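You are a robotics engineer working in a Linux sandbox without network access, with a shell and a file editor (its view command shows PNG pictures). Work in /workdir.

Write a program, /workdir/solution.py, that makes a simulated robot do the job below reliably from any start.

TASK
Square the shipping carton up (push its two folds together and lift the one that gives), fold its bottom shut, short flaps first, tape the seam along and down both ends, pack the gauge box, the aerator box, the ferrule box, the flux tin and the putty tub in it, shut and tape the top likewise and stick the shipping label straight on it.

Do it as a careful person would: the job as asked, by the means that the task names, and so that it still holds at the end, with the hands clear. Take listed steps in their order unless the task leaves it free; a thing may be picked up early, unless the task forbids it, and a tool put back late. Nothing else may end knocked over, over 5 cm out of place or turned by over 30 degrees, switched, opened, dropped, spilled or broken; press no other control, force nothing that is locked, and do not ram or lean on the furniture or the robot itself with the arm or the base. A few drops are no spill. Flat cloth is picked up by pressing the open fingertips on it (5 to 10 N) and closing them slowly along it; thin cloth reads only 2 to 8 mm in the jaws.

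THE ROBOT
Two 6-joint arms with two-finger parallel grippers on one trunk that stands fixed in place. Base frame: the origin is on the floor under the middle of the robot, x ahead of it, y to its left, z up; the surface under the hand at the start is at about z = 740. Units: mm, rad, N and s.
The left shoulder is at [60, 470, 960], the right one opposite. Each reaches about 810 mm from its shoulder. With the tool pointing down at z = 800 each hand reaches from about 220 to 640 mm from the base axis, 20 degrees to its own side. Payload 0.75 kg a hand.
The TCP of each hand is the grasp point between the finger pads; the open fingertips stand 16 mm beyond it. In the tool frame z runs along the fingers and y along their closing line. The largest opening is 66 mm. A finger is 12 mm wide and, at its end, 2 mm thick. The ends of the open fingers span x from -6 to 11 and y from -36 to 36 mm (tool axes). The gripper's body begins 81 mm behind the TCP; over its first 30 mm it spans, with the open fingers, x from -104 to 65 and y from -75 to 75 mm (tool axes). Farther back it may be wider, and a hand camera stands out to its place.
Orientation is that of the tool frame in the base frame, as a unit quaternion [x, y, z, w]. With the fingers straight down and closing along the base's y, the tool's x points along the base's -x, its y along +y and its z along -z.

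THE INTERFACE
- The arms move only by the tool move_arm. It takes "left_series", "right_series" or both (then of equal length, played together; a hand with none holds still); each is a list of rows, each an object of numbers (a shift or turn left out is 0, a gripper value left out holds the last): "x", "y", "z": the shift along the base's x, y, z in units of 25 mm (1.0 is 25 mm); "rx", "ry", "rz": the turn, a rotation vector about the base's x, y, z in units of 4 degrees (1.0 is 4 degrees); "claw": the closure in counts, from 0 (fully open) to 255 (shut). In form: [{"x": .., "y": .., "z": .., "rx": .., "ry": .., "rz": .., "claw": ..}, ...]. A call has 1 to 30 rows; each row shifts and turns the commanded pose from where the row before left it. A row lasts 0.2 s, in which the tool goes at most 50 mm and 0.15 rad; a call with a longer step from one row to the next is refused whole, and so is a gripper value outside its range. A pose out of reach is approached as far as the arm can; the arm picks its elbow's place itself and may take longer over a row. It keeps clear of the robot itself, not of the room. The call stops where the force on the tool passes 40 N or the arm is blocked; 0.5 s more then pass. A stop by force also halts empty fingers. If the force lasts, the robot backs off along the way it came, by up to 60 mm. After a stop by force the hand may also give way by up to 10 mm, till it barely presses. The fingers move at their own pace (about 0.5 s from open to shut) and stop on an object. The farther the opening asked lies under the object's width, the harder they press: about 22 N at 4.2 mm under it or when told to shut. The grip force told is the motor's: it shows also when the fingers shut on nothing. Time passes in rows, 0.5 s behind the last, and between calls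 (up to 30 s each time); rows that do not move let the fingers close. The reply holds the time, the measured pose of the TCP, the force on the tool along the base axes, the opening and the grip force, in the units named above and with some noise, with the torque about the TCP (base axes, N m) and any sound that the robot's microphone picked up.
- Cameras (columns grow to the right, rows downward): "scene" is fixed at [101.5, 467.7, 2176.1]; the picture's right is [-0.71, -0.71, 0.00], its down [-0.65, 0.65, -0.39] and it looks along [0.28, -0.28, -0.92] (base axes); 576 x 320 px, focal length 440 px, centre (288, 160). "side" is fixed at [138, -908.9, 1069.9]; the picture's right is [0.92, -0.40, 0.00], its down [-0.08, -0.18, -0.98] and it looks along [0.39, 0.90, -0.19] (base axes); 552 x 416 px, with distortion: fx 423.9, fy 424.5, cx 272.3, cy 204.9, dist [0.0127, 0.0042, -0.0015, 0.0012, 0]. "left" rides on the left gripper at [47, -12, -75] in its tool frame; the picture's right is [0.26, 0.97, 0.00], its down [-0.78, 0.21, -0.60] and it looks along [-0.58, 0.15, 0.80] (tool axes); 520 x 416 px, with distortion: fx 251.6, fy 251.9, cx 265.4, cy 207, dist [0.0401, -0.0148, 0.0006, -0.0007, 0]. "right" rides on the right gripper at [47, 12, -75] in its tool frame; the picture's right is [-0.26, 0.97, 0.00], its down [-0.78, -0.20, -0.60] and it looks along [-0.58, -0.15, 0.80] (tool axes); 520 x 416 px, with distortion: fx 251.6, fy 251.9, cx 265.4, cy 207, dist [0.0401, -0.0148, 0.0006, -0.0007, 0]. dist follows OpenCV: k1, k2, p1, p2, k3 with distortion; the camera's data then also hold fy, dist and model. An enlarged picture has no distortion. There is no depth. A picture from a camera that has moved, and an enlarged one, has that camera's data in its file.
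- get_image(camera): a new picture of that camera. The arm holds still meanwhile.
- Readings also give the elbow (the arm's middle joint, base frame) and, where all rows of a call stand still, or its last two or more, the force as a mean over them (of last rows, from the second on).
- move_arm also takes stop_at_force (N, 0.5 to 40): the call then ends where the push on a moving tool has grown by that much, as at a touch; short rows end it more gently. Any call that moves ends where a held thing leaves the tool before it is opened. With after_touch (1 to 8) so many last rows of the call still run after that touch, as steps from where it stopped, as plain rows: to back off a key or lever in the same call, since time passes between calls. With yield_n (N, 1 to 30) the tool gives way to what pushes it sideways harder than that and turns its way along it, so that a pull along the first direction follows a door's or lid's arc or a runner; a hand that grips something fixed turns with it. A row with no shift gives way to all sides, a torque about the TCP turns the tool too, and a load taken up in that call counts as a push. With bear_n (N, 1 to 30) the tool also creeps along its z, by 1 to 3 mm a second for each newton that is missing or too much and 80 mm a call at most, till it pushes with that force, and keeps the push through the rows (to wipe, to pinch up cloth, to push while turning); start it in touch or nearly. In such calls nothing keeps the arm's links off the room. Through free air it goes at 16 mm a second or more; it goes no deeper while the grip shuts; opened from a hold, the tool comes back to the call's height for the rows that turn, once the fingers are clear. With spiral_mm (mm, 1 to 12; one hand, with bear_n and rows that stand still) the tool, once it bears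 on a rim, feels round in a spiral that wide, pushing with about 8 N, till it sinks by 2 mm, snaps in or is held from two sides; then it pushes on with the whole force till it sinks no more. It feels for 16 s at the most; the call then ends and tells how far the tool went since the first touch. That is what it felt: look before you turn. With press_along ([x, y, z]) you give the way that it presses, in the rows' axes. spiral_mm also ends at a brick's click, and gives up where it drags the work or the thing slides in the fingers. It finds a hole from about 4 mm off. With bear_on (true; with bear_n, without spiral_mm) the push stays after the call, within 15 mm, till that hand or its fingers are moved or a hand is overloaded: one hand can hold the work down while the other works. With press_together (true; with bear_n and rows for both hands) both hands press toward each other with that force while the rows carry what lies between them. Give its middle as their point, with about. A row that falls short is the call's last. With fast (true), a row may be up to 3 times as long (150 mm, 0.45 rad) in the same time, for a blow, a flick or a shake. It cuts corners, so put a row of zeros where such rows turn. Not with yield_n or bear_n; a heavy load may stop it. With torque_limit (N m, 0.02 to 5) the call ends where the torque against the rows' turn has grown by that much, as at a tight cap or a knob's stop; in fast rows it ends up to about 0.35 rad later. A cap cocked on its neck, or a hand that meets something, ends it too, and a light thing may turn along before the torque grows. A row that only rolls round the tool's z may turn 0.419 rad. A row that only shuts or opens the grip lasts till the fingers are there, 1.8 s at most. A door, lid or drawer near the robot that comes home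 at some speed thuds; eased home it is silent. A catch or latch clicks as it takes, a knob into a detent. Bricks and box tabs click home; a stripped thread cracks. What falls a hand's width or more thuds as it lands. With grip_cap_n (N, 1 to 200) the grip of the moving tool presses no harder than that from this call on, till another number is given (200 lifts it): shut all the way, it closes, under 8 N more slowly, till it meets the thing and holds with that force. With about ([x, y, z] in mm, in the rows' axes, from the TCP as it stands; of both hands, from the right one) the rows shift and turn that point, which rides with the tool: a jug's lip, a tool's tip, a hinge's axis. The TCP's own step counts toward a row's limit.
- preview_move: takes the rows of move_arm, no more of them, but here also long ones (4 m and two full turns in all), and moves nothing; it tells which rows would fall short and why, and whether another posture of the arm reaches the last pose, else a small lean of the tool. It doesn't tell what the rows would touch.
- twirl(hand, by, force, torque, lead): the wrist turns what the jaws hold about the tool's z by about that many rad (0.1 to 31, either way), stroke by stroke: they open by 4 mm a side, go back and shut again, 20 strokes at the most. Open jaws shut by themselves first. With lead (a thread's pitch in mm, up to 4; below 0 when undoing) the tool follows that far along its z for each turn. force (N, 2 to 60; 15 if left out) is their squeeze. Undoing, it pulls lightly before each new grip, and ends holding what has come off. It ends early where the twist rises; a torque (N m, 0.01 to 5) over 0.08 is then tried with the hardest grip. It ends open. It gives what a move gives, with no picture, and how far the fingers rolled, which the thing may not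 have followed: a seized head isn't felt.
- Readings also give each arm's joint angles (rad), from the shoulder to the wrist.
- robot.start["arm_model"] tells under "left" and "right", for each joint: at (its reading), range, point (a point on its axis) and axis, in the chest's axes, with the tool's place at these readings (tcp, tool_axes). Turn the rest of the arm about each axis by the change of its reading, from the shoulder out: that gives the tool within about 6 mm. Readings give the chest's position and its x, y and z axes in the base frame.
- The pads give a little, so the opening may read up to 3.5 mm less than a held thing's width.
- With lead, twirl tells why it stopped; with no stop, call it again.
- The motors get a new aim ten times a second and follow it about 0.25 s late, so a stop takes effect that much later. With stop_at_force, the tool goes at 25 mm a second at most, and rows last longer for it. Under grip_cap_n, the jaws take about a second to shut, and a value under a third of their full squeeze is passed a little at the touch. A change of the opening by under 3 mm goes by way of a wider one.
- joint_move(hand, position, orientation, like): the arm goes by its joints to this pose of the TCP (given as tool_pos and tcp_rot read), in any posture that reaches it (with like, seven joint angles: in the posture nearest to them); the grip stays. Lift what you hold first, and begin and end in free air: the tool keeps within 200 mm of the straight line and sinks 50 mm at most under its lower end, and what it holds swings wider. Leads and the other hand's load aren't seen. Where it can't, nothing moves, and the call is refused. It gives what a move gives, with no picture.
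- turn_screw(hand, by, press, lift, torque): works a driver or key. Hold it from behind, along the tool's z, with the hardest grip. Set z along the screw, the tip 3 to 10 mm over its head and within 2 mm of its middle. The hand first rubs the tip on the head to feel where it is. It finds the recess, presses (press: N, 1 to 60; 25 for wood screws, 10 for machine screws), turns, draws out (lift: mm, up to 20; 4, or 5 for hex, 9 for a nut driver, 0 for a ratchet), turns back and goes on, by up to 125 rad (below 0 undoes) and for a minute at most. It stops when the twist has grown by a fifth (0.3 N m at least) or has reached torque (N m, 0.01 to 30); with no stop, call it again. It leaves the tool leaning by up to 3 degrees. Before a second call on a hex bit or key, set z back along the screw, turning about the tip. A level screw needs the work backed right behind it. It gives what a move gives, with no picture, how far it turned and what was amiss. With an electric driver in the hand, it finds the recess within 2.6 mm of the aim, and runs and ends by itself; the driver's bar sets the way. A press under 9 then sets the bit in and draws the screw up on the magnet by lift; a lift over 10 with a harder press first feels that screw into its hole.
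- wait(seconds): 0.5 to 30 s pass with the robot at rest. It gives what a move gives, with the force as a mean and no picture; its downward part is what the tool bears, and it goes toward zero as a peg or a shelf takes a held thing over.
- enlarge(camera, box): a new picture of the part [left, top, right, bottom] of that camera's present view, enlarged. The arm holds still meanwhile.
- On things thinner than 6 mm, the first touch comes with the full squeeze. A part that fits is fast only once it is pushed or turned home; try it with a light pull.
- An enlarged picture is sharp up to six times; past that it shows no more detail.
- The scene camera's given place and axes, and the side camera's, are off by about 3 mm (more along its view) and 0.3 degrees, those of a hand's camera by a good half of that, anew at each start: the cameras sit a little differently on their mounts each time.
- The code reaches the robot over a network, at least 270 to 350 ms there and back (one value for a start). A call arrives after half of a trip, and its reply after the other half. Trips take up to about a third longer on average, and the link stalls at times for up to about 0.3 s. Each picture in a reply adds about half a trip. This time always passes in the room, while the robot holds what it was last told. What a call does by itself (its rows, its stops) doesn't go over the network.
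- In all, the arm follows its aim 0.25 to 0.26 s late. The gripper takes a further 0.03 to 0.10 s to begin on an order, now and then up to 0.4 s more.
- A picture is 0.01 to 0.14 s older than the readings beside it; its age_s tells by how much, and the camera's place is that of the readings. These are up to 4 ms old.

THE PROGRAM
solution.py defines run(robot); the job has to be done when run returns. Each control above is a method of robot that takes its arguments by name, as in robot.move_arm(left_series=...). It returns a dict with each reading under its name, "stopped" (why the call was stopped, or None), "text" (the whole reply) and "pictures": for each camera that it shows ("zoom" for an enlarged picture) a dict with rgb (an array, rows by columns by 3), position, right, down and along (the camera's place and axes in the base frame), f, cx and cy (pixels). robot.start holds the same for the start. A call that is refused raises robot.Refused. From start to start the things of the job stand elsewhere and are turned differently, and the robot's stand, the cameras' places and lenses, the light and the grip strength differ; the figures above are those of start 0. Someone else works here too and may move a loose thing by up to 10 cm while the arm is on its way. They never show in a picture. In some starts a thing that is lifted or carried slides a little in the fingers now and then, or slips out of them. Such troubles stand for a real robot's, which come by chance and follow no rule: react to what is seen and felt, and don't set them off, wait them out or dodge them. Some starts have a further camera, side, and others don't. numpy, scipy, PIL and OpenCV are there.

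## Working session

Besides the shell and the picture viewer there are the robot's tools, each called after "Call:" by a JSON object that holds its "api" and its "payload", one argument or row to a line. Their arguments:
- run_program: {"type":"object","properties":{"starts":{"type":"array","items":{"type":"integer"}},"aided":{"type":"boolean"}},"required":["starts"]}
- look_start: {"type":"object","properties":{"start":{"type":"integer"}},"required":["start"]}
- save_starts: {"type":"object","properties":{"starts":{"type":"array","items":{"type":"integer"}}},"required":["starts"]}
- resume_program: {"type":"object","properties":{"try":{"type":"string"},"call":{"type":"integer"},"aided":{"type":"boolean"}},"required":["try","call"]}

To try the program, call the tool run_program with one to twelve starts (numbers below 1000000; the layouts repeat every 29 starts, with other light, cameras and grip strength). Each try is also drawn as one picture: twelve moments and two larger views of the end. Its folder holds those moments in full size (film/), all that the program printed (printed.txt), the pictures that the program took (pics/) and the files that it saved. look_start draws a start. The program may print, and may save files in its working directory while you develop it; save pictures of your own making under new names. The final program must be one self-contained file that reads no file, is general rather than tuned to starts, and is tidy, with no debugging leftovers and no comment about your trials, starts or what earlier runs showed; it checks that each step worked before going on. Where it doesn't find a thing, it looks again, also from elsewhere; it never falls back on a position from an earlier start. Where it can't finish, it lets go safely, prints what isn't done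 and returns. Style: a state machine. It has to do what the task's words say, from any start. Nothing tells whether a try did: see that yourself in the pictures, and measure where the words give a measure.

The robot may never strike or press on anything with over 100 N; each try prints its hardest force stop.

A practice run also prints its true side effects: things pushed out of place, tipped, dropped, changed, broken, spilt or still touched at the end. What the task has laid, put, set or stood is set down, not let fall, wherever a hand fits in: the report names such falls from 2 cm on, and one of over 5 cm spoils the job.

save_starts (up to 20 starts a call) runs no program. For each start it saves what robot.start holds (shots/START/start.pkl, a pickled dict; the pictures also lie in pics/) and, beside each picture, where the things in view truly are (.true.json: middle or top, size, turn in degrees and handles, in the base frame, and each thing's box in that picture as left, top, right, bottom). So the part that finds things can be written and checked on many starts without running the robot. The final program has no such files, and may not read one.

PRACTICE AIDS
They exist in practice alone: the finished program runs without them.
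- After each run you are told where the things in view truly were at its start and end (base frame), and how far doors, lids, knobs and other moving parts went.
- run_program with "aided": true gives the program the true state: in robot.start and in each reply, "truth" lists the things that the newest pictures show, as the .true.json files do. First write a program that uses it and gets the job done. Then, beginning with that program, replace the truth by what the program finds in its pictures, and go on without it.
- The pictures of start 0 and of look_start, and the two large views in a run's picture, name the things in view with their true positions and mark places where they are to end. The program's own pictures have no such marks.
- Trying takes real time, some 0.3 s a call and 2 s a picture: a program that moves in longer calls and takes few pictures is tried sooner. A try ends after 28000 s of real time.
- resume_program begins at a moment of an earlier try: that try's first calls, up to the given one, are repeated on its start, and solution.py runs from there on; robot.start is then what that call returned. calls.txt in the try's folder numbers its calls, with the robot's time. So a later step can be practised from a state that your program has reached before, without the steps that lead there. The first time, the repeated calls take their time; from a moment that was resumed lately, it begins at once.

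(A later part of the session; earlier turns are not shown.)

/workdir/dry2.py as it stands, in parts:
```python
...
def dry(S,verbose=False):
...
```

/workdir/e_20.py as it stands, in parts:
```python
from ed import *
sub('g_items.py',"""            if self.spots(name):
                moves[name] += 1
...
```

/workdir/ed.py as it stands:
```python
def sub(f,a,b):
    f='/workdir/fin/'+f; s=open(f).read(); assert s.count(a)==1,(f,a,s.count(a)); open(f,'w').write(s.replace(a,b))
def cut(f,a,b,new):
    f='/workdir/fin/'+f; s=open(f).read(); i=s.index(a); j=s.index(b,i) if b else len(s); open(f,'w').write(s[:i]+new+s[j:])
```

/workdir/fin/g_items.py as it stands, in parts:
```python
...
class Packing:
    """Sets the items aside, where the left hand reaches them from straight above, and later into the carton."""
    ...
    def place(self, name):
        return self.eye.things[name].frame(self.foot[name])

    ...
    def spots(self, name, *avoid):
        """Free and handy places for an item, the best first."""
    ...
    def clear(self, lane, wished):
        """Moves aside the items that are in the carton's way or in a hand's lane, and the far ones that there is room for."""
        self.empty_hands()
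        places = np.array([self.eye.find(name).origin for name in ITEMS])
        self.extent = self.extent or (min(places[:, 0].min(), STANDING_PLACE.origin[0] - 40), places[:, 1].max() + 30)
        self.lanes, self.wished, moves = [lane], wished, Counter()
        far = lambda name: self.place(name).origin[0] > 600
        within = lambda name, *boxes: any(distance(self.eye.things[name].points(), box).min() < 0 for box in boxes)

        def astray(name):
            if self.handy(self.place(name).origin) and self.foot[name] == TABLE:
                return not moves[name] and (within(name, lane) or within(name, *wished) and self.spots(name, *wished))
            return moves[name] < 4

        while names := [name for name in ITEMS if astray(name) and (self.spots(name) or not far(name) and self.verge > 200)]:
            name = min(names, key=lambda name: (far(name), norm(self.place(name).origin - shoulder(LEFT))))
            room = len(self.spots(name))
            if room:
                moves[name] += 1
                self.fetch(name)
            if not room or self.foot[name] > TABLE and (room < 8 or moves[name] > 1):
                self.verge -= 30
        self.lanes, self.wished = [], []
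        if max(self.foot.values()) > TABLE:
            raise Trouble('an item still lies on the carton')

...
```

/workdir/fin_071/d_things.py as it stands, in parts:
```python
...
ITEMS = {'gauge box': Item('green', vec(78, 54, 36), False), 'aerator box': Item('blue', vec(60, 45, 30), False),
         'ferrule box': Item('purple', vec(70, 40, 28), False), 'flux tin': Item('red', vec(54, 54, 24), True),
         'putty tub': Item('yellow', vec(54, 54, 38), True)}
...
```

```bash
cd /workdir && cat > e_21.py <<'EOF'
from ed import *
sub('g_items.py',"""        while names := [name for name in ITEMS if astray(name) and (self.spots(name) or not far(name) and self.verge > 200)]:
""","""        def has_room(name):
            return len(self.spots(name)) > 3 if far(name) else self.spots(name) or self.verge > 200

        while names := [name for name in ITEMS if astray(name) and has_room(name)]:
""")
EOF
python3 e_21.py; cat > t79.py <<'EOF'
from dry2 import *
_f=Packing.fetch
def fetch(s,n):
    k=len(s.spots(n)); 
    if k<12: print('  few',n,k,s.place(n).origin.round(),s.verge)
    _f(s,n)
Packing.fetch=fetch
for S in sys.argv[1:]: dry(int(S))
EOF
(python3 t79.py $(seq 0 14) | grep -v JUMP > dryA.txt &  python3 t79.py $(seq 15 28) | grep -v JUMP > dryB.txt; wait); sleep 5; cat dryA.txt dryB.txt | cut -c1-260
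```

```text
0 t1249 ga[340, 374] pu[476, 470] fe[580, 470] site[480, 35, -90] | square(limr=-0.03) fold(arms=3) take_gun(r:gun=3) fold2(arms=3) take_label(r:table=-3)
1 t1273 pu[340, 327] ae[412, 327] fe[484, 327] fl[340, 327] site[480, -40, -90] | fold(arms=3) fold2(arms=3) take_label(r:table=-3)
2 t1224 ga[580, 354] pu[580, 258] fe[340, 354] site[495, -55, -97] | fold(arms=3) fold2(arms=3) take_label(r:table=-3)
3 t1184 ga[305, 344] fe[393, 344] site[452, 60, -105] | fold(arms=3) take_gun(r:gun=3) fold2(arms=3) take_label(r:table=-3)
4 t1259 ga[468, 418] ae[468, 334] fe[340, 418] site[480, -10, -90] | fold(arms=3) take_gun(r:gun=3) fold2(arms=3) take_label(r:table=-3)
5 t1297 ae[339, 378] fe[339, 306] pu[523, 378] ga[603, 378] site[480, -10, -90] | fold(arms=3) fold2(arms=3) take_label(r:table=-3)
6 t1228 pu[303, 407] fe[391, 359] site[480, 35, -104] | fold(arms=3) take_gun(r:gun=3) fold2(arms=3) take_label(r:table=-3)
7 t1185 fe[329, 483] ae[569, 375] site[475, 35, -90] | fold(arms=3) take_gun(r:gun=3) fold2(arms=3) take_label(r:table=-3)
8 t1259 ga[340, 409] fe[340, 313] fl[508, 409] pu[580, 361] site[480, 5, -90] | fold(arms=3) take_gun(r:gun=3) fold2(arms=3) take_label(r:table=-3)
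9 t1245 fe[580, 339] ga[588, 255] fl[444, 339] site[480, -40, -90] | fold(arms=3) fold2(arms=3) take_label(r:table=-3)
10 t1236 fe[543, 385] ae[615, 385] pu[383, 301] site[480, 5, -90] | fold(arms=3) fold2(arms=3) take_label(r:table=-3)
11 t1237 ga[520, 366] pu[600, 366] fl[584, 282] site[480, -10, -90] | fold(arms=3) fold2(arms=3) take_label(r:table=-3)
12 t1253 ga[428, 372] pu[580, 372] fe[572, 288] site[480, -40, -90] negrtake_label | fold(arms=3) fold2(arms=3) take_label(r:table=-3)
13 t1238 ga[325, 462] fe[325, 366] pu[485, 354] site[465, -10, -90] | fold(arms=3) take_gun(r:gun=3) fold2(arms=3) take_label(r:table=-3)
14 t1339 fl[340, 387] ae[340, 303] ga[420, 387] fe[412, 291] site[465, 5, -104] negrtake_label | fold(arms=3) take_gun(r:gun=3) fold2(arms=3) take_label(r:table=-3)
15 t1193 pu[423, 397] fe[575, 397] site[488, -7, -87] negrtake_label | fold(arms=3) fold2(arms=3) take_label(r:table=-3)
16 t1248 ga[340, 488] fl[420, 488] fe[524, 356] pu[596, 404] site[425, 85, -90] | square(limr=-0.07) fold(arms=3) take_gun(r:gun=3) fold2(arms=3) take_label(r:table=-3)
17 t1184 fe[383, 397] site[465, 35, -104] | fold(arms=3) take_gun(r:gun=3) fold2(arms=3) take_label(r:table=-3)
18 t1221 ga[340, 294] fe[476, 414] fl[340, 414] site[480, -10, -90] | fold(arms=3) take_gun(r:gun=3) fold2(arms=3) take_label(r:table=-3)
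19 t1261 ga[420, 380] pu[340, 380] fe[588, 380] site[480, -40, -90] | fold(arms=3) fold2(arms=3) take_label(r:table=-3)
20 t1237 ga[395, 388] pu[387, 304] fe[579, 388] site[480, -10, -90] | fold(arms=3) fold2(arms=3) take_label(r:table=-3)
21 t1246 ga[300, 392] fl[300, 296] pu[452, 404] site[480, -10, -90] negrtake_label | fold(arms=3) take_gun(r:gun=3) fold2(arms=3) take_label(r:table=-3)
22 t1285 ga[318, 332] fl[502, 464] pu[502, 380] site[465, -10, -90] negrtake_label | fold(arms=3) take_gun(r:gun=3) fold2(arms=3) take_label(r:table=-3)
23 t1241 ga[393, 331] pu[321, 319] fe[513, 451] site[465, 5, -104] | fold(arms=3) take_gun(r:gun=3) fold2(arms=3) take_label(r:table=-3)
24 t1295 ga[338, 303] fl[410, 303] pu[482, 303] ae[338, 303] site[435, -40, -90] negrtake_label | fold(arms=3) fold2(arms=3) take_label(r:table=-3)
25 t1215 ga[314, 439] fe[314, 343] site[449, -13, -91] | fold(arms=3) fold2(arms=3) take_label(r:table=-3)
26 t1198 ga[291, 432] pu[379, 432] site[443, 22, -84] | fold(arms=3) fold2(arms=3) take_label(r:table=-3)
27 t1279 fl[340, 527] ae[340, 443] ga[340, 347] fe[412, 407] site[465, 35, -97] | fold(arms=3) take_gun(r:gun=3) fold2(arms=3) take_label(r:table=-3)
28 t1224 ae[282, 514] fl[282, 358] neglclear site[465, 35, -104] negrtake_label | fold(arms=3) take_gun(r:gun=3) fold2(arms=3) take_label(r:table=-3)
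```

```bash
cd /workdir && cat fin/a_base.py fin/b_kin.py fin/c_rig.py
```

```text
import contextlib
import copy
import functools
import itertools
import math
import re
from collections import Counter, namedtuple

import cv2
import numpy as np
from scipy.spatial.transform import Rotation

# ---------------------------------------------------------------- geometry (mm, degrees, N)

TABLE = 740.0
SIDES = LEFT, RIGHT = 'left', 'right'
SIGN, OTHER = {LEFT: 1.0, RIGHT: -1.0}, {LEFT: RIGHT, RIGHT: LEFT}
X, Y, Z = np.eye(3)
ZERO = np.zeros(3)
TIP = 16.0 * Z
CUBE = np.array(list(itertools.product((-1.0, 1.0), repeat=3)))

# Where a hand is to be, the force it is to push with there, and its opening (None: as it is).
Pose = namedtuple('Pose', 'p R push gap', defaults=(ZERO, None))
Box = namedtuple('Box', 'centre R half')


class Trouble(Exception):
    """A step did not go as planned."""


def vec(*a):
    return np.array(a, float)


def norm(v):
    return float(np.linalg.norm(v))


def unit(v):
    return np.asarray(v, float) / norm(v)


def sin(deg):
    return math.sin(math.radians(deg))


def cos(deg):
    return math.cos(math.radians(deg))


def heading(deg):
    return vec(cos(deg), sin(deg), 0)


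def bearing(v):
    return math.degrees(math.atan2(v[1], v[0]))


def wrap(deg, period=360):
    return (deg + period / 2) % period - period / 2


def level(p, z):
    return vec(p[0], p[1], z)


def spin(w):
    """The rotation by the vector w (rad)."""
    return cv2.Rodrigues(np.asarray(w, float))[0]


def rot(axis, deg):
    return spin(unit(axis) * math.radians(deg))


def turn_between(A, B):
    """The rotation vector (rad) that takes A to B."""
    return Rotation.from_matrix(B @ A.T).as_rotvec()


def angle(A, B):
    return math.degrees(math.acos(np.clip((np.trace(B @ A.T) - 1) / 2, -1, 1)))


def aim(z, y=None, x=None):
    """The tool's orientation with the fingers along z and the closing line near y, or its x near x."""
    z = unit(z)
    x = unit(np.cross(np.cross(z, x) if y is None else y, z))
    return np.column_stack([x, np.cross(z, x), z])


def lean(way, dip):
    """Fingers pointing along a level direction and down by dip, closing level, the camera below."""
    return aim(way * cos(dip) - Z * sin(dip), x=-way * sin(dip) - Z * cos(dip))


def touch(point, R, tip=TIP, push=ZERO, gap=None):
    """The pose that brings a point of the tool to a point of the room."""
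    return Pose(point - R @ np.asarray(tip, float), R, push, gap)


def shifted(pose, by):
    return Pose(pose.p + by, pose.R, ZERO, pose.gap)


def blend(a, b, t, point=ZERO):
    """The pose at t on the way from a to b, on which the given point of the tool goes straight."""
    R = spin(turn_between(a.R, b.R) * t) @ a.R
    p = (a.p + a.R @ point) * (1 - t) + (b.p + b.R @ point) * t - R @ point
    return Pose(p, R, a.push * (1 - t) + b.push * t, b.gap)


def upright(centre, yaw, size):
    return Box(np.asarray(centre, float), rot(Z, yaw), np.asarray(size, float) / 2)


def corners(box):
    return box.centre + (CUBE * box.half) @ box.R.T


def bounds(points):
    """The box round a symmetric set of points."""
    centre = points.mean(0)
    R = np.linalg.svd(points - centre, full_matrices=False)[2].T
    return Box(centre, R, np.abs((points - centre) @ R).max(0))


def distance(points, box):
    """Signed distance of points from a box."""
    q = np.abs((points - box.centre) @ box.R) - box.half
    return np.linalg.norm(np.maximum(q, 0), axis=-1) + np.minimum(q.max(-1), 0)


# ---------------------------------------------------------------- the arm's shape and joints (rad)

UPPER, UPPER_BEND, FORE, HAND = 305.9, 0.1974, 300.0, 199.7
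Q_MIN = vec(-3.054, -1.815, 0.035, -3.054, -1.833, -3.054)
Q_MAX = vec(3.054, 1.222, 3.107, 3.054, 2.199, 3.054)
TRUNK = upright((0, 0, 412), 0, (318, 1200, 824))
# Balls (x, y, z, radius) that fill a finger, from its pad outward, and the rest of the hand.
FINGER_BALLS = np.array([[2.5, 1, 10, 6], [1, 2, -12, 13], [0, 4, -46, 25]], float)
HAND_BALLS = np.array([[x, y, -85, 17] for x in (-14, 14) for y in (-58, -29, 0, 29, 58)]
                      + [[0, 0, -125, 35], [0, 0, -165, 35], [0, 0, -200, 42],
                         [-55, 0, -107, 27], [-90, 0, -107, 40], [47, 0, -78, 22]], float)


def shoulder(h):
    return vec(60, 470 * SIGN[h], 960)


def about_y(a):
    c, s = math.cos(a), math.sin(a)
    return np.array([[c, 0, s], [0, 1, 0], [-s, 0, c]])


def about_z(a):
    c, s = math.cos(a), math.sin(a)
    return np.array([[c, -s, 0], [s, c, 0], [0, 0, 1]])


def forward(h, q):
    """The TCP, the tool's orientation, the joints' axes and a point on each of them."""
    m, s = -SIGN[h], shoulder(h)
    A = about_z(m * q[0])
    elbow = s + A @ about_y(q[1] + UPPER_BEND)[:, 2] * UPPER
    B = A @ about_y(q[1] + q[2])
    wrist = elbow + B[:, 2] * FORE
    C = B @ about_z(m * q[3])
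    R = C @ about_y(q[4]) @ about_z(m * q[5])
    axes = np.array([m * Z, A[:, 1], A[:, 1], m * B[:, 2], C[:, 1], m * R[:, 2]])
    return wrist + R[:, 2] * HAND, R, axes, np.array([s, s, elbow, wrist, wrist, wrist])


def postures(h, pose):
    """The two sets of joint angles for a pose; the arm is stretched where the pose is too far."""
    m = -SIGN[h]
    w = pose.p - pose.R[:, 2] * HAND - shoulder(h)
    d = min(max(norm(w), 60), UPPER + FORE - 0.5)
    yaw, slope = math.atan2(w[1], w[0]), math.atan2(math.hypot(w[0], w[1]), w[2])
    upper = slope - math.acos((d * d + UPPER ** 2 - FORE ** 2) / (2 * d * UPPER))
    fore = slope + math.acos((d * d + FORE ** 2 - UPPER ** 2) / (2 * d * FORE))
    W = (about_z(yaw) @ about_y(fore)).T @ pose.R
    return [vec(m * yaw, upper - UPPER_BEND, fore - upper + UPPER_BEND, m * math.atan2(k * W[1, 2], k * W[0, 2]),
                k * math.acos(min(max(W[2, 2], -1), 1)), m * math.atan2(k * W[2, 1], -k * W[2, 0])) for k in (1, -1)]


def posture_near(h, pose, q):
    return min((q + wrap(k - q, 2 * math.pi) for k in postures(h, pose)), key=lambda k: np.abs(k - q).sum())


def slack(q):
    """How far a posture is from the joints' ends, a stretched elbow and a straight wrist."""
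    return min((q - Q_MIN).min(), (Q_MAX - q).min(), abs(q[4]) - 0.1, q[2] - 0.45)


def trace(h, poses, q):
    """The postures, from one near q on, that lead the hand through the poses."""
    found = [posture_near(h, poses[0], q)]
    for a, b in zip(poses, poses[1:]):
        n = 1 + int(max(norm(b.p - a.p) / 40, angle(a.R, b.R) / 10))
        for i in range(1, n + 1):
            found.append(posture_near(h, b if i == n else blend(a, b, i / n), found[-1]))
    return found


def between(a, b):
    """Postures in small steps from a to b, but for one long step in which the wrist passes through straight."""
    if a[4] * b[4] < 0:
        middle = a + (b - a) * a[4] / (a[4] - b[4])
        before, after = (np.r_[middle[:4], math.copysign(0.35, k[4]), middle[5]] for k in (a, b))
        return between(a, before) + [after] + between(after, b)
    n = math.ceil(max(np.abs(b - a)[:3].max() / 0.07, np.abs(b - a).max() / 0.1))
    return [a + (b - a) * i / n for i in range(1, n + 1)]


def ease(way):
    """The least slack along a list of postures; below zero where the arm cannot follow it."""
    swing = np.abs(np.diff(way, axis=0)).max(initial=0)
    return min(min(map(slack, way)), 0.9 - swing)


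def hand_balls(pose, gap, held=()):
    fingers = [(FINGER_BALLS + vec(0, gap / 2, 0, 0)) * vec(1, side, 1, 1) for side in (1, -1)]
    balls = np.vstack([*fingers, HAND_BALLS, *held])
    return np.column_stack([pose.p + balls[:, :3] @ pose.R.T, balls[:, 3]])


def arm_balls(h, q, gap, held=()):
    p, R, _, joints = forward(h, q)
    forearm = [[*(joints[2] * t + joints[3] * (1 - t)), 38] for t in (0.2, 0.4, 0.6, 0.8, 1.0)]
    return np.vstack([hand_balls(Pose(p, R), gap, held), forearm])


def clearance(balls, boxes, others=None):
    """The least distance of balls from boxes and from other balls."""
    least = min([(distance(balls[:, :3], box) - balls[:, 3]).min() for box in boxes], default=1000.0)
    if others is not None:
        apart = np.linalg.norm(balls[:, None, :3] - others[:, :3], axis=2) - balls[:, 3:] - others[:, 3]
        least = min(least, apart.min())
    return least


# ---------------------------------------------------------------- moving the arms

LAG = np.radians([0.3, 0.6, 0.5, 0.22, 0.18, 0.28])   # by which friction keeps each joint behind its aim
STIFFNESS = vec(70, 220, 220, 35, 65, 12) * 1000      # N mm / rad
SAG = (3.6, 4.0, 5.0)                                 # weight of upper arm, forearm and hand that the motors leave
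OPEN = 66.0


class Arm:
    """One arm: what it reads, how far that is off, and what it was last told."""

    def __init__(self, side, reply):
        self.side = side
        self.error = np.zeros(9)   # of the joints' readings (degrees) and of the shoulder's place
        self.let_go()
        self.read(reply)
        self.restart(sag=1)
        self.lapsed = False

    def let_go(self):
        self.point, self.weight, self.held = TIP, 0.0, ()

    def read(self, reply):
        h = self.side
        self.joints = np.array(reply[h + '_joint angles'], float)[[0, 1, 3, 4, 5, 6]]
        self.reading = Pose(np.array(reply[h + '_tool_pos'], float),
                            Rotation.from_quat(reply[h + '_tcp_rot']).as_matrix())
        self.width = reply[h + '_gripper_width']

    def correct(self, pose, joints, error=None):
        """The true pose of something that rides on the hand, from the pose read for it."""
        error = self.error if error is None else error
        p0, R0 = forward(self.side, joints)[:2]
        p1, R1 = forward(self.side, joints + np.radians(error[:6]))[:2]
        D = R1 @ R0.T
        return Pose(p1 + error[6:] + D @ (pose.p - p0), D @ pose.R)

    def recalibrate(self, error):
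        self.q = self.q + np.radians(error - self.error)[:6]
        self.error = error
        self.goal = self.pose_in(self.q)

    def pose_in(self, q):
        p, R = forward(self.side, q)[:2]
        return Pose(p + self.error[6:], R)

    def pose(self):
        return self.correct(self.reading, self.joints)

    def miss(self):
        """From where the tool's working point is to where it should be."""
        now = self.pose()
        return self.goal.p - now.p + (self.goal.R - now.R) @ self.point

    def laden(self):
        return bool(self.held or self.weight)

    def restart(self, keep_aim=False, sag=0.7, push=ZERO):
        """Reckons the commanded pose from where the arm has sagged to; the next call puts the arm back on its aim."""
        self.lapsed, self.play, self.q = True, np.zeros(6), self.joints + np.radians(self.error[:6])
        if not keep_aim:
            self.goal, self.trim = self.pose(), np.zeros(3)
        self.told = blend(self.reading, self.command(self.pose()._replace(push=push)), sag)
        if not self.laden():
            self.gap = self.width

    def reckon(self):
        """A free hand that rests far from its aim shows that a stop has left the commanded pose elsewhere than thought."""
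        now = self.pose()
        self.told = Pose(self.told.p + now.p - self.goal.p, now.R @ self.goal.R.T @ self.told.R)

    def balls(self, q=None):
        return arm_balls(self.side, self.q if q is None else q, self.gap, self.held)

    def command(self, pose):
        """The pose to ask for so that the soft arm gets to this one and pushes as wanted."""
        q = posture_near(self.side, Pose(pose.p + self.trim - self.error[6:], pose.R), self.q)
        self.play = np.clip(self.play + (q - self.q) / math.radians(0.4), -1, 1)
        self.q = q
        p, R, axes, joints = forward(self.side, q)
        torque = np.cross(axes, p + R @ self.point - joints) @ pose.push
        loads = [((joints[1] + joints[2]) / 2, SAG[0], 2), ((joints[2] + joints[3]) / 2, SAG[1], 3),
                 (joints[3] + 90 * R[:, 2], SAG[2], 6), (p + R @ self.point / 2, self.weight, 6)]
        for centre, weight, n in loads:
            torque[:n] += np.cross(axes[:n], centre - joints[:n])[:, 2] * weight
        return Pose(*forward(self.side, q - np.radians(self.error[:6]) + LAG * self.play + torque / STIFFNESS)[:2])

    def row(self, pose):
        """The next row of move_arm on the way to a pose."""
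        want = self.command(pose)
        shift, turn = want.p - self.told.p, turn_between(self.told.R, want.R)
        shift *= min(1, 49 / (norm(shift) + 1e-9))
        turn *= min(1, 0.148 / (norm(turn) + 1e-9))
        self.told, self.goal, self.lapsed = Pose(self.told.p + shift, spin(turn) @ self.told.R), pose, False
        steps = zip(('x', 'y', 'z', 'rx', 'ry', 'rz'), [*shift / 25, *np.degrees(turn) / 4])
        row = {name: float(step) for name, step in steps if abs(step) > 1e-6}
        if pose.gap is not None and abs(pose.gap - self.gap) > 3:
            row['claw'], self.gap = claw(pose.gap), pose.gap
        return row


def claw(gap):
    return round(255 * (1 - min(max(gap, 0), OPEN) / OPEN))


class Rig:
    """Both arms and the cameras; `room` holds the boxes that free moves keep away from."""

    def __init__(self, robot):
        self.robot = robot
        self.arm = {h: Arm(h, robot.start) for h in SIDES}
        self.room = {'trunk': [TRUNK], 'table': [upright((600, 0, TABLE - 200), 0, (800, 1500, 400))]}
        self.heard = []

    def call(self, name, **arguments):
        reply = getattr(self.robot, name)(**arguments)
        for arm in self.arm.values():
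            if arm.side + '_tool_pos' in reply:
                arm.read(reply)
        self.heard += [line[7:] for line in reply['text'].split('\n') if line.startswith('heard')]
        return reply

    def play(self, series, patience=4):
        """Plays a pose a row, and goes on after harmless stops; says why it was cut short, if it was."""
        while True:
            count = len(next(iter(series.values())))
            if not count:
                return None
            moving = set(series)
            series = {**{h: [arm.goal] * count for h, arm in self.arm.items() if arm.lapsed}, **series}
            reply = self.call('move_arm', **{h + '_series': list(map(self.arm[h].row, series[h][:30])) for h in series})
            why = reply['stopped'] or next((line for line in reply['text'].split('\n') if 'out of reach' in line), None)
            done = 30
            if why:
                blamed = [h for h in SIDES if h + ' hand' in why] or SIDES
                short = re.search(r'short by ([\d.]+) mm', why)
                harmless = (float(short[1]) < 25 if short else 'left the tool' in why
                            and not any(self.arm[h].laden() for h in blamed))
                for h in SIDES if reply['stopped'] else series:
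                    arm, keep_aim = self.arm[h], harmless and patience > 0 or h not in (*moving, *blamed)
                    if reply['stopped']:
                        arm.restart(keep_aim)
                    else:
                        arm.restart(keep_aim, 1, arm.goal.push if keep_aim else ZERO)
                if not harmless or patience == 0:
                    return why
                done, patience = min(int(re.search(r'row (\d+)', why)[1]), count - 1) or 1, patience - 1
            series = {h: series[h][done:] for h in moving}

    def move(self, paths, step=35, turn=7, still=0, must=True, patience=4):
        """Leads each hand through its poses, the two in step, by at most step mm and turn degrees a row."""
        paths = {h: [path] if isinstance(path, Pose) else path for h, path in paths.items()}
        series = {h: [self.arm[h].goal._replace(gap=self.arm[h].gap)] for h in paths}
        for i in range(max(map(len, paths.values()))):
            legs = {h: (series[h][-1], path[min(i, len(path) - 1)]) for h, path in paths.items()}
            n = max(1, *(math.ceil(max((norm(b.p - a.p) + 1.5 * norm(b.push - a.push)) / step, angle(a.R, b.R) / turn))
                         for a, b in legs.values()))
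            for h, (a, b) in legs.items():
                change = 0 if b.gap is None else b.gap - a.gap
                stages = max(1, int(abs(change) / 5))
                series[h] += [blend(a, b, k / n, self.arm[h].point)._replace(gap=a.gap + change * (k * stages // n) / stages)
                              for k in range(1, n + 1)]
        why = self.play({h: poses[1:] + poses[-1:] * still for h, poses in series.items()}, patience)
        if why and must:
            raise Trouble('a move was cut short: ' + why[:90])
        return not why

    def go(self, h, *poses, **pace):
        return self.move({h: list(poses)}, **pace)

    def shift(self, h, by, **pace):
        return self.go(h, shifted(self.arm[h].goal, by), **pace)

    def settle(self, *hands, rounds=2):
        """Takes out what the free hands are still off their aim, but for the part that is likely to be friction."""
        for limit in [2] + [4] * (rounds - 1) + [7]:
            off = {h: (self.arm[h].miss(), self.arm[h].trim) for h in hands if norm(self.arm[h].miss()) > limit}
            if not off:
                return
            for h, (miss, _) in off.items():
                self.nudge(h, miss - 0.35 * np.clip(miss, -4, 4))
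            self.move({h: self.arm[h].goal for h in off}, still=1)
            for h, (miss, trim) in off.items():
                if norm(self.arm[h].miss()) > max(8, 0.8 * norm(miss)):   # it has met something
                    self.arm[h].trim, hands = trim, [k for k in hands if k != h]

    def nudge(self, h, by):
        trim = self.arm[h].trim + by
        self.arm[h].trim = trim * min(1, 30 / (norm(trim) + 1e-9))

    def follow(self, paths, limit=math.inf, **pace):
        """Like move, but makes up after each pose for what the work has held the hands back by, up to a limit."""
        before = {h: self.arm[h].trim for h in paths}
        for i in range(max(map(len, paths.values()))):
            poses = {h: path[min(i, len(path) - 1)] for h, path in paths.items()}
            if not self.move(poses, must=False, **pace):
                self.move(poses, **pace)
            for h in paths:
                if norm(self.arm[h].miss()) > limit:
                    raise Trouble(f'something holds the {h} hand back')
                self.nudge(h, 0.6 * self.arm[h].miss())
        for h in paths:
            self.arm[h].trim = before[h]

    def see_through(self, paths, **pace):
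        """Like move, for a load that must not be left in mid-air: after a stop it goes on from the nearest pose."""
        for _ in range(3):
            if self.move(paths, must=False, **pace):
                return
            h = next(iter(paths))
            now = self.arm[h].goal
            i = np.argmin([norm(pose.p - now.p) + 2 * angle(pose.R, now.R) for pose in paths[h]])
            paths = {h: path[min(i + 1, len(path) - 1):] for h, path in paths.items()}

    def back_off(self):
        """Takes the pressure off and draws the hands away; only a thing that one hand holds stays in it."""
        ways = {}
        for h, arm in self.arm.items():
            arm.goal, arm.trim, arm.lapsed = arm.pose(), np.zeros(3), True
            if not arm.held:
                arm.let_go()
            if clearance(arm.balls(), self.obstacles(('trunk',))) < 40:
                back = ZERO if arm.held else -45 * arm.goal.R[:, 2]
                ways[h] = [shifted(arm.goal, back), shifted(arm.goal, back + 70 * Z + 20 * unit(shoulder(h) - arm.goal.p))]
        pinching = {h: min(arm.width + 25, OPEN) for h, arm in self.arm.items() if not arm.held and 1.5 < arm.width < 30}
        if pinching:
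            self.grip(pinching)
        if ways:
            self.move(ways, step=15, must=False)

    def grip(self, gaps):
        """Opens or shuts resting hands; a gap of zero grips hard."""
        for h in gaps:
            self.arm[h].gap = math.inf
        self.play({h: [self.arm[h].goal._replace(gap=gap)] * 3 for h, gap in gaps.items()})

    def holds(self, h, width, leeway=6):
        return max(width - leeway, 1) < self.arm[h].width < min(width + leeway, OPEN - 3)

    def clasp(self, h, width, leeway=6):
        """Shuts a hand; tells whether something of that width is in it."""
        self.grip({h: 0})
        return self.holds(h, width, leeway)

    def wait(self, seconds):
        self.call('wait', seconds=seconds)

    def obstacles(self, but=()):
        return [box for name, boxes in self.room.items() if name not in but for box in boxes]

    def rate(self, h, poses, but=None, squeeze=0):
        """The best posture to begin the poses in, and a mark for them that is above zero if they can be done."""
        best = None
        for q in postures(h, poses[0]):
            way = trace(h, poses, q)
            mark = min(ease(way), 0.3)
            if but is not None and mark > 0:
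                gap = OPEN if poses[0].gap is None else poses[0].gap
                balls = np.vstack([arm_balls(h, k, gap, self.arm[h].held) for k in way])
                mark = min(mark, (clearance(balls, self.obstacles(but)) + squeeze) / 60)
            mark *= 1 - (0.03 * np.abs(q - self.arm[h].q).sum() + 0.4 * (q[4] < 0)) * np.sign(mark)
            if best is None or mark > best[0]:
                best = mark, q
        return best

    def pair(self, plans, but=None):
        """The mark of the worse-off arm, and each arm's best among its plans."""
        best = {h: max(((self.rate(h, plan, but)[0], plan) for plan in plans[h]), key=lambda entry: entry[0]) for h in SIDES}
        return min(best[h][0] for h in SIDES), {h: best[h][1] for h in SIDES}

    def enter(self, h, *plans, but=None, bias=0.0):
        """Goes through free air to the first pose of the best plan, and tells which that is."""
        marks = [self.rate(h, plan, but) for plan in plans]
        i = max(range(len(plans)), key=lambda k: marks[k][0] - bias * k)
        if marks[i][0] < -0.08:
            raise Trouble(f'the {h} arm has no good way to do the next move')
        self.travel(h, marks[i][1], plans[i][0].gap)
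        return i

    def routes(self, h, q):
        """Lists of postures from the present one to q, the shorter ones first."""
        def raised(k, by):
            p, R = forward(h, k)[:2]
            inward = unit(level(shoulder(h) - p, 0))
            for back in (0, 40, 80, 120):
                high = posture_near(h, Pose(p + by * Z + back * inward, R), k)
                if high[2] > 0.5 and np.abs(high - k).max() < 1.2 and (np.clip(high, Q_MIN, Q_MAX) == high).all():
                    return high
            return k - vec(0, by / 450, 0, 0, 0, 0)

        now = self.arm[h].q
        yield [now, q]
        for a, b in sorted(itertools.product((0, 70, 150, 250), repeat=2), key=sum)[1:]:
            yield [now, raised(now, a), raised(q, b), q]
        for a, yaw in itertools.product((70, 150), ((now[0] + q[0]) / 2, 0.2)):
            start, end = raised(now, a), raised(q, a)
            yield [now, start, vec(yaw, -0.6, 1.9, *start[3:]), vec(yaw, -0.6, 1.9, *end[3:]), end, q]

    def travel(self, h, q, gap=None):
        """Takes the arm to a posture by a way that keeps clear of the room and of the other arm."""
        arm, other, boxes = self.arm[h], self.arm[OTHER[h]].balls(), self.obstacles()
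        ends = [clearance(arm.balls(k), boxes, other) for k in (arm.q, q)]
        best = None
        for route in self.routes(h, q):
            way = [k for a, b in zip(route, route[1:]) for k in between(a, b)]
            room = [clearance(arm.balls(k), boxes, other) - min(25, ends[0] + 4 * i, ends[1] + 4 * (len(way) - 1 - i))
                    for i, k in enumerate(way)]
            if best is None or min(room, default=0) > best[0]:
                best = min(room, default=0), way
            if best[0] > -3:
                break
        if best[0] < -20:
            raise Trouble(f'no free way for the {h} arm')
        arm.trim = np.zeros(3)
        for bent_up, way in itertools.groupby(best[1] or [q], key=lambda k: k[4] > 0):
            way = list(way)
            if bent_up != (arm.q[4] > 0):
                self.jump(h, way[0])
            if (not self.go(h, *map(arm.pose_in, way), step=48, turn=8.4, must=False, patience=0)
                    or np.abs(arm.joints - way[-1]).max() > 0.5):
                self.jump(h, way[-1])
        if norm(arm.miss()) > 8:
            arm.reckon()
        if gap is not None and abs(gap - arm.gap) > 3:
            self.grip({h: gap})

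    def jump(self, h, q):
        """Lets the robot itself find the way to a posture."""
        arm = self.arm[h]
        arm.q, pose = q, arm.pose_in(q)
        want = arm.command(pose)
        try:
            reply = self.call('joint_move', hand=h, position=want.p.tolist(), like=np.insert(q, 2, 0).tolist(),
                              orientation=Rotation.from_matrix(want.R).as_quat().tolist())
        except self.robot.Refused as refusal:
            arm.q = arm.joints + np.radians(arm.error[:6])
            raise Trouble(f'the {h} arm cannot get there: {refusal}')
        arm.told, arm.goal, arm.lapsed = want, pose, False
        if reply['stopped']:
            for each in self.arm.values():
                each.restart(each is not arm)
            raise Trouble('a move was cut short: ' + reply['stopped'][:90])
```

```bash
cd /workdir && cat fin/d_things.py fin/f_eye.py
```

```text
# ---------------------------------------------------------------- the things of the job

LONG, SHORT, FLAP, BOARD = 240.0, 170.0, 85.0, 3.5   # the carton's inner length and width, a flap's depth
LONG_WALL, SHORT_WALL = 101.0, 94.0                  # the walls' heights
END, SIDE = (LONG + BOARD) / 2, (SHORT + BOARD) / 2  # from the carton's middle to the hinges of its flaps
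RIM_ON_FLAPS, RIM_ON_BOTTOM = TABLE + FLAP + LONG_WALL, TABLE + BOARD / 2 + LONG_WALL
LABEL, FEEDER = vec(114, 76, 0.4), vec(120, 118, 75)
SIGNBOARD = vec(150, 420, 265)
ROLL, ROLLER = vec(131.5, 26, 0), vec(235, -33.5, 0)   # from the middle of the gun's handle, which points along x
HANDLE = np.vstack([vec(8, 0, 0) + CUBE * (63, *half) for half in ((11, 12), (7, 16))])
GUN_LEVEL = TABLE + 29
# Balls that fill the gun, from its roller.
GUN_BALLS = np.array([[0, 0, w, 13] for w in (-16, 0, 16)] + [[-30, 15, w, 18] for w in (-12, 12)]
                     + [[-105 + 28 * cos(a), 59.5 + 28 * sin(a), 0, 28] for a in range(0, 360, 45)]
                     + [[s, 33.5, 0, 16] for s in range(-290, -160, 30)], float)
CIRCLE = np.array([[cos(a), sin(a), z] for a in range(0, 360, 12) for z in (-1, 1)])

Item = namedtuple('Item', 'colour size round')
ITEMS = {'gauge box': Item('green', vec(78, 54, 36), False), 'aerator box': Item('blue', vec(60, 45, 30), False),
         'ferrule box': Item('purple', vec(70, 40, 28), False), 'flux tin': Item('red', vec(54, 54, 24), True),
         'putty tub': Item('yellow', vec(54, 54, 38), True)}
LIES = ((0, 1, 2), (0, 2, 1), (1, 2, 0))   # an item's own axes along, across and up: flat, on its side, on its end


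class Frame:
    """A place with a heading: u runs along it, v to the left of it."""

    def __init__(self, origin, yaw):
        self.origin, self.yaw = np.asarray(origin, float), float(yaw)
        self.u, self.v = heading(yaw), heading(yaw + 90)

    def at(self, i, j, z=0.0):
        return self.origin + i * self.u + j * self.v + z * Z

    def of(self, p):
        return (p - self.origin) @ rot(Z, self.yaw)

    def toward(self, other, t):
        return Frame(self.origin + t * (other.origin - self.origin), self.yaw + t * wrap(other.yaw - self.yaw))

    def apart(self, other, lever=120):
        """By how much a point at the lever's end differs between two frames."""
        return norm((self.origin - other.origin)[:2]) + lever * abs(math.radians(wrap(self.yaw - other.yaw)))

    def box(self, centre, size):
        return upright(self.at(*centre), self.yaw, size)


# A shape turns numbers (x, y, heading, ...) into convex parts, each given by its corners.

def carton_parts(centre, a, w, t, skew, upper, lower):
    """Long walls along a and facing w, the short ones at the skew to them; t points to the upper flaps."""
    b, n = a * cos(skew) + w * sin(skew), w * cos(skew) - a * sin(skew)
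    walls = [(-LONG / 2 * a, b, n, SHORT, SHORT_WALL), (LONG / 2 * a, b, -n, SHORT, SHORT_WALL),
             (-SHORT / 2 * b, a, -w, LONG, LONG_WALL), (SHORT / 2 * b, a, w, LONG, LONG_WALL)]
    parts = []
    for (middle, along, out, length, height), *bends in zip(walls, upper, lower):
        middle = centre + middle + BOARD / 2 * out
        parts.append(middle + CUBE @ [along * length / 2, out * BOARD / 2, t * height / 2])
        for way, bend in zip((t, -t), bends):
            d, m = way * cos(bend) - out * sin(bend), out * cos(bend) + way * sin(bend)
            parts.append(middle + way * height / 2 + d * FLAP / 2
                         + CUBE @ [along * (length / 2 - BOARD), d * FLAP / 2, m * BOARD / 2])
    return parts


def lying_carton(x):
    """x: the middle of the wall that it lies on, its heading, and how far it is opened."""
    at = Frame(level(x, TABLE + BOARD), x[2])
    return carton_parts(at.at(SHORT / 2 * cos(x[3]), 0, SHORT / 2 * sin(x[3])), at.u, Z, at.v, x[3], [0] * 4, [0] * 4)


def standing_carton(rim):
    """x: its middle, its heading, its skew, and the bends of the upper flaps at -u, +u, -v and +v."""
    lower = [0 if rim == RIM_ON_FLAPS else 90] * 4
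    return lambda x: carton_parts(level(x, rim - LONG_WALL / 2), heading(x[2]), heading(x[2] + 90), Z, x[3], x[4:], lower)


def solid(size, foot=TABLE, corners_of=CUBE):
    return lambda x: [level(x, foot + size[2] / 2) + (corners_of * size / 2) @ rot(Z, x[2]).T]


def lying_item(item, foot=TABLE):
    """x: its middle, its heading, and the number of the way that it lies in."""
    def shape(x):
        axes = list(LIES[round(x[3])])
        return solid(item.size[axes], foot, (CIRCLE if item.round else CUBE)[:, axes])(x)
    return shape


def gun_parts(handle, R):
    return [handle + HANDLE @ R.T, handle + (ROLL + CIRCLE * (53.5, 53.5, 24)) @ R.T]


def lying_gun(x):
    return gun_parts(level(x, GUN_LEVEL), rot(Z, x[2]))


def gun_bulk(x):
    return lying_gun(x) + [corners(Frame(level(x, GUN_LEVEL), x[2]).box((200, -15, 0), (100, 70, 58)))]


def feeder(x):
    return [corners(Frame(level(x, TABLE), x[2]).box((26, 0, FEEDER[2] / 2), FEEDER)), *solid(LABEL, TABLE + FEEDER[2])(x)]


def signboard(x):
    """x: the middle of its foot and the way that it leans."""
    at = Frame(level(x, TABLE), x[2])
    return [np.array([at.at(k * SIGNBOARD[0], j * SIGNBOARD[1], k * SIGNBOARD[2]) for k in (0, 1) for j in (-0.5, 0.5)])]


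# ---------------------------------------------------------------- looking for things

SCENE = 'scene'
CAMERA = vec(47, 0, -75)   # a hand's camera, in the tool's axes
RESTS = (vec(215, 400, 1000), vec(200, 190, 960))
LOOKOUTS = [vec(x, y, TABLE) for x in (400, 620) for y in (-450, -150, 150, 400)]


def remounted(camera, by):
    return Pose(camera.p + camera.R @ by[:3], camera.R @ spin(np.radians(by[3:])))


class Thing:
    """What a thing looks like, and the numbers of its shape: as last seen, or as expected till it is found."""

    def __init__(self, name, colours, shape, x, spread, turns, bulk=None):
        self.name, self.colours, self.turns, self.found = name, colours, turns, False
        self.become(shape, x, spread, bulk)

    def become(self, shape, x, spread, bulk=None, others=()):
        """others: what else the numbers after its place and heading may be."""
        self.shape, self.x, self.spread, self.bulk, self.others = shape, np.array(x, float), spread, bulk or shape, others

    def frame(self, z=TABLE):
        return Frame(level(self.x, z), self.x[2])

    def points(self):
        return np.vstack(self.shape(self.x))

    def paint(self, picture, card=0.0):
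        """The picture as it is to be read for this thing, and how far each pixel may belong to it; card: the carton's pixels."""
        share, scale = picture.share(*self.colours), min(float(picture.scale(self.points().mean(0))), 2.5)
        disc = lambda radius: cv2.getStructuringElement(cv2.MORPH_ELLIPSE, (2 * math.ceil(radius * scale) + 1,) * 2)
        if self.name not in ('carton', 'gun'):   # there is print on it
            if self.name != 'label':
                near = cv2.dilate(cv2.morphologyEx(share, cv2.MORPH_OPEN, disc(1)), disc(30)) * (1 - card)
                share = np.minimum(share + near * picture.share('white' if self.name in ITEMS else 'brown'), 1)
            share = cv2.morphologyEx(share, cv2.MORPH_CLOSE, disc(5 if self.name == 'signboard' else 2.5))
        if self.name == 'label':   # what is dark round it is its feeder, not an arm
            picture = copy.copy(picture)
            picture.dark = 0 * picture.dark
        return picture, share


class Eye:
    """Finds things. All places are as the scene camera has them; the arms are calibrated to agree."""

    def __init__(self, rig):
        self.rig = rig
        self.lens = {name: Picture(data) for name, data in rig.robot.start['pictures'].items()}
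        self.table = {}   # its tint and lightness in each camera
        self.gauge(SCENE, self.lens[SCENE], vec(480, 0), 300)
        self.mount = {h: np.zeros(6) for h in SIDES}   # how a hand's camera sits off its given place
        tool = rig.arm[RIGHT].reading
        self.seat = Pose((self.lens[RIGHT].reported.p - tool.p) @ tool.R, tool.R.T @ self.lens[RIGHT].reported.R)
        self.things = {thing.name: thing for thing in (
            Thing('carton', ('brown',), lying_carton, (450, 0, -90, 2), (20, 20, 5, 0.1), range(-45, 46, 5)),
            Thing('signboard', ('white',), signboard, (700, 0, 0), (30, 30, 8), range(-32, 33, 8)),
            Thing('gun', ('orange', 'red'), lying_gun, (400, -450, 0), (20, 20, 8), range(-180, 180, 10), gun_bulk),
            Thing('label', ('white',), solid(LABEL, TABLE + FEEDER[2]), (650, -380, 0), (20, 20, 8), range(-56, 57, 8), feeder),
            *(Thing(name, (item.colour,), lying_item(item), (480, 230, 0, 0), (10, 10, 0.01 if item.round else 8, 0.01),
                    [0] if item.round else range(0, 180, 10)) for name, item in ITEMS.items()))}

    def gauge(self, camera, picture, middle, reach):
        grey = picture.grey(middle, reach)
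        self.table[camera] = grey, picture.lightness(grey, middle, reach, 105.0)

    def camera(self, h, picture, error=None, mount=None):
        """Where a hand's camera truly was."""
        return remounted(self.rig.arm[h].correct(picture.reported, picture.joints, error),
                         self.mount[h] if mount is None else mount)

    def look(self, camera, points, margin):
        """A new picture; that of the scene camera is enlarged round the points."""
        lens = self.lens[camera]
        low, high = np.zeros(2), lens.size
        if camera == SCENE:
            pixels = lens.pixel(np.vstack([points + margin * heading(a) for a in range(0, 360, 45)]))
            low = np.clip(pixels.min(0), 0, lens.size - 60)
            high = np.clip(pixels.max(0), low + 60, lens.size)
        box = [int(k) for k in (*low, *high)]
        picture = Picture(self.rig.call('enlarge', camera=camera, box=box)['pictures']['zoom'])
        middle, reach = points.mean(0), max(np.ptp(points, axis=0).max() / 2 + margin, 150)
        if camera in SIDES:
            picture.joints = self.rig.arm[camera].joints
            picture.camera = self.camera(camera, picture)
        if camera not in self.table:
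            self.gauge(camera, picture, middle, reach)
        grey, usual = self.table[camera]
        picture.develop(grey, min(max(picture.lightness(grey, middle, reach, usual), 0.7 * usual), 1.15 * usual))
        if camera == SCENE:
            picture.screen(np.vstack([arm.balls() for arm in self.rig.arm.values()]))
        return picture

    def match(self, picture, thing, reach, turns):
        """The best fit of a thing within reach of its last place, if it is a good one."""
        cover = lambda other: picture.cover(other.shape(other.x)) if other.found else 0.0
        picture, share = thing.paint(picture, cover(self.things['carton']) if thing.name == 'signboard' else 0.0)
        for name in ('signboard', 'gun'):
            if thing.name not in (name, 'carton'):
                share = share * (1 - cover(self.things[name]))
        size = np.ptp(thing.points(), axis=0).max()
        cell, best = 3 if size < 150 else 5, Fit(thing.x, 0.0, 1.0)
        worth = lambda found: found.match * found.seen + 0.45 * (1 - found.seen)
        for rest in (thing.x[3:], *thing.others):
            mark, x = search(picture, share, thing.shape, np.r_[thing.x[:3], rest], reach, turns, cell)
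            found = fit(picture, share, thing.shape, x, thing.spread, (2.5 * cell, 6, 4, 3))
            if mark > 0.3 and found.seen > 0.38 and worth(found) > worth(best) + 0.03:
                best = found
            if best.match > 0.85 and best.seen > 0.5:
                break
        return best if best.match > (0.42 if thing.name in (*ITEMS, 'signboard') else 0.6) else None

    def spot(self, name, picture, reach, anew=False):
        """Tells whether a picture shows the thing, and takes down where."""
        thing = self.things[name]
        anew = anew or not thing.found or len(thing.turns) == 1
        found = self.match(picture, thing, reach, thing.turns if anew else range(-24, 25, 4))
        if found:
            thing.x, thing.found = found.x, True
            self.enter_up(name)
        return bool(found)

    def enter_up(self, name):
        thing = self.things[name]
        self.rig.room[name] = [bounds(part) for part in thing.bulk(thing.x)]

    def glance(self, name, camera, reach, anew=False):
        return self.spot(name, self.look(camera, self.things[name].points(), reach + 20), reach, anew)

    def find(self, name):
        """Looks for a thing: in the scene, again with the arms out of the way, and then from the hands."""
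        thing, rig = self.things[name], self.rig
        if thing.found and self.glance(name, SCENE, 40):
            return thing.frame()
        free = [h for h in SIDES if not rig.arm[h].held]
        for rest in RESTS:
            self.rest(*free, where=rest)
            if self.glance(name, SCENE, 130 if thing.found and rest is RESTS[0] else 380, True):
                return thing.frame()
        for target in [thing.points().mean(0)] * thing.found + sorted(LOOKOUTS, key=lambda p: norm(p[:2] - thing.x[:2])):
            for h in free:
                views = self.views(h, target) if target[1] * SIGN[h] > -200 else []
                if views:
                    rig.travel(h, min(views, key=lambda q: np.abs(q - rig.arm[h].q).sum()))
                    rig.wait(0.5)
                    thing.x[:2] = target[:2]
                    seen = self.glance(name, h, 200, True)
                    self.rest(h)
                    if seen:
                        return thing.frame()
                    break
        raise Trouble(f'the {name} is nowhere to be seen')

    def confirm(self):
        """Looks again, with the hands over it, whether the carton has been moved meanwhile."""
        thing = self.things['carton']
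        as_it_was = copy.copy(thing)
        as_it_was.others, as_it_was.spread = (), (*thing.spread[:3], *[0.3] * (len(thing.x) - 3))
        found = self.match(self.look(SCENE, thing.points(), 140), as_it_was, 120, range(-24, 25, 4))
        if found and Frame(level(found.x, TABLE), found.x[2]).apart(thing.frame()) > 14:
            raise Trouble('the carton is no longer where it was')

    def peer(self, h, target, facing):
        """A picture of a point of a wall from a hand's camera, or None if the arm has no view of it."""
        rig = self.rig
        views = self.views(h, target, 230, (40, 52), bearing(-facing) + vec(0, 25, -25))
        if not views:
            return None
        rig.travel(h, min(views, key=lambda q: np.abs(q - rig.arm[h].q).sum()), OPEN)
        rig.wait(0.5)
        return self.look(h, target[None], 100)

    def rest(self, *hands, where=RESTS[0]):
        """Takes hands out of the scene camera's view of the table."""
        for h in hands:
            p = where * vec(1, SIGN[h], 1)
            if norm(self.rig.arm[h].goal.p - p) > 20:
                self.rig.enter(h, *([Pose(p, aim(-Z, x=side * Y))] for side in (1, -1)))

    def views(self, h, target, away=330, tilts=(12, 28, 42), azimuths=range(0, 360, 45)):
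        """Postures in which a hand's camera sees a point from above it."""
        found, boxes, other = [], self.rig.obstacles(), self.rig.arm[OTHER[h]].balls()
        for tilt, azimuth, roll in itertools.product(tilts, azimuths, range(0, 360, 60)):
            way = heading(azimuth) * sin(tilt) - Z * cos(tilt)
            pose = touch(target - away * way, aim(way, x=heading(roll)) @ rot(Y, 22), CAMERA)
            found += [q for q in postures(h, pose)[:1] if slack(q) > 0.2 and clearance(arm_balls(h, q, OPEN), boxes, other) > away / 7]
        return found

    def calibrate(self, h):
        """Finds how far an arm's readings are off, from varied views of the flat carton and of what lies beside it."""
        rig, carton = self.rig, self.things['carton']
        before = self.find('carton')
        beside = [thing.points().mean(0) for thing in self.things.values()
                  if thing.found and thing.name in (ITEMS if h == LEFT else ('gun', 'label'))]
        chosen, pictures = [], []
        for target, count in ((carton.points().mean(0), 5), (np.mean(beside or [carton.points().mean(0)], 0), 3)):
            views = np.array(self.views(h, target))
            for _ in range(count):
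                apart = [np.linalg.norm(views - q, axis=1) for q, _ in chosen or [(rig.arm[h].q, None)]]
                chosen.append((views[np.min(apart, 0).argmax()], count == 5))
        while chosen:
            chosen.sort(key=lambda view: -np.abs(view[0] - rig.arm[h].q).max())
            q, centred = chosen.pop()
            with contextlib.suppress(Trouble):   # one view fewer will do
                rig.travel(h, q, OPEN)
                rig.wait(0.5)
                pictures.append((self.look(h, carton.points(), 100), centred))
        self.rest(h)
        if self.find('carton').apart(before) > 5:
            raise Trouble('the carton was moved during the calibration')
        self.adjust(h, pictures)

    def adjust(self, h, pictures):
        """Fits the errors of an arm and of its camera so that the pictures show the things where they are."""
        carton, arm = self.things['carton'], self.rig.arm[h]
        things = [thing for thing in self.things.values() if thing.found and thing.name != 'signboard']
        shapes = {thing: thing.shape(thing.x) for thing in things}
        painted = {(p, thing): thing.paint(p) for p, _ in pictures for thing in things
                   if thing is carton or p.shows(p.pixel(thing.points().mean(0)))}
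        edges = {}
        for p in (p for p, centred in pictures if centred):
            x = search(*painted[p, carton], carton.shape, carton.x, 70, range(-12, 13, 3), 5)[1]
            x = fit(*painted[p, carton], carton.shape, x, carton.spread, (16, 12)).x
            edges[p, carton] = outline(*painted[p, carton], carton.shape(x), 14)[0]

        def errors(k):
            cameras = {p: self.camera(h, p, k[:9], k[9:15]) for p, _ in pictures}
            shapes[carton] = carton.shape(carton.x + vec(0, 0, k[15], 0))
            return np.concatenate([misfit(p, found, shapes[thing], cameras[p]) for (p, thing), found in edges.items()]) / 2

        spread = vec(*[2.5] * 6, 8, 8, 4, *[1.5] * 3, *[0.2] * 3, 0.4)
        e = solve(errors, 0 * spread, 0 * spread, spread, 15, 4)
        for reach in (12, 8, 6, 4, 3):
            for (p, thing), (shown, share) in painted.items():
                p.camera = shown.camera = self.camera(h, p, e[:9], e[9:15])
                if (p, thing) in edges or reach < 10:
                    edges[p, thing] = outline(shown, share, shapes[thing], reach)[0]
            e = solve(errors, e, 0 * e, spread, reach / 6)
        if len(errors(e)) < 500 or np.median(np.abs(errors(e))) > 0.6:
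            raise Trouble(f'the views from the {h} hand do not agree')
        arm.recalibrate(e[:9])
        self.mount[h] = e[9:15]

    def held_gun(self, axes, grip):
        """The roller's place and the gun's axes in the right tool's, if it was gripped with these axes at this point."""
        picture = self.look(RIGHT, np.array([level(self.rig.arm[RIGHT].goal.p, TABLE)]), 200)
        picture.camera = remounted(self.seat, self.mount[RIGHT])
        shares, spread = (picture.share('red'), picture.share('orange')), vec(8, 1.5, 5, 3, 8, 3)

        def seat(x):
            R = axes @ spin(np.radians(x[3:]))
            return R @ (x[:3] - grip), R

        fits = []
        for droop, twist in itertools.product((2, 12, 22, 32), (0, -5)):
            x = expected = vec(0, -twist / 3, 0, 0, droop, twist)
            for reach in (10, 8, 6, 4, 3, 2):
                edges = [outline(picture, share, [part], reach)[0] for share, part in zip(shares, gun_parts(*seat(x)))]
                errors = lambda k: np.concatenate([misfit(picture, found, [part])
                                                   for found, part in zip(edges, gun_parts(*seat(k)))])
                x = solve(errors, x, expected, spread, reach / 4)
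            fits.append((np.clip(1 - np.abs(errors(x)), 0, 1).sum(), x))
        mark, x = max(fits, key=lambda found: found[0])
        if mark < 20:
            raise Trouble('the tape gun is not to be seen in the fingers')
        handle, R = seat(x)
        return handle + R @ ROLLER, R
```

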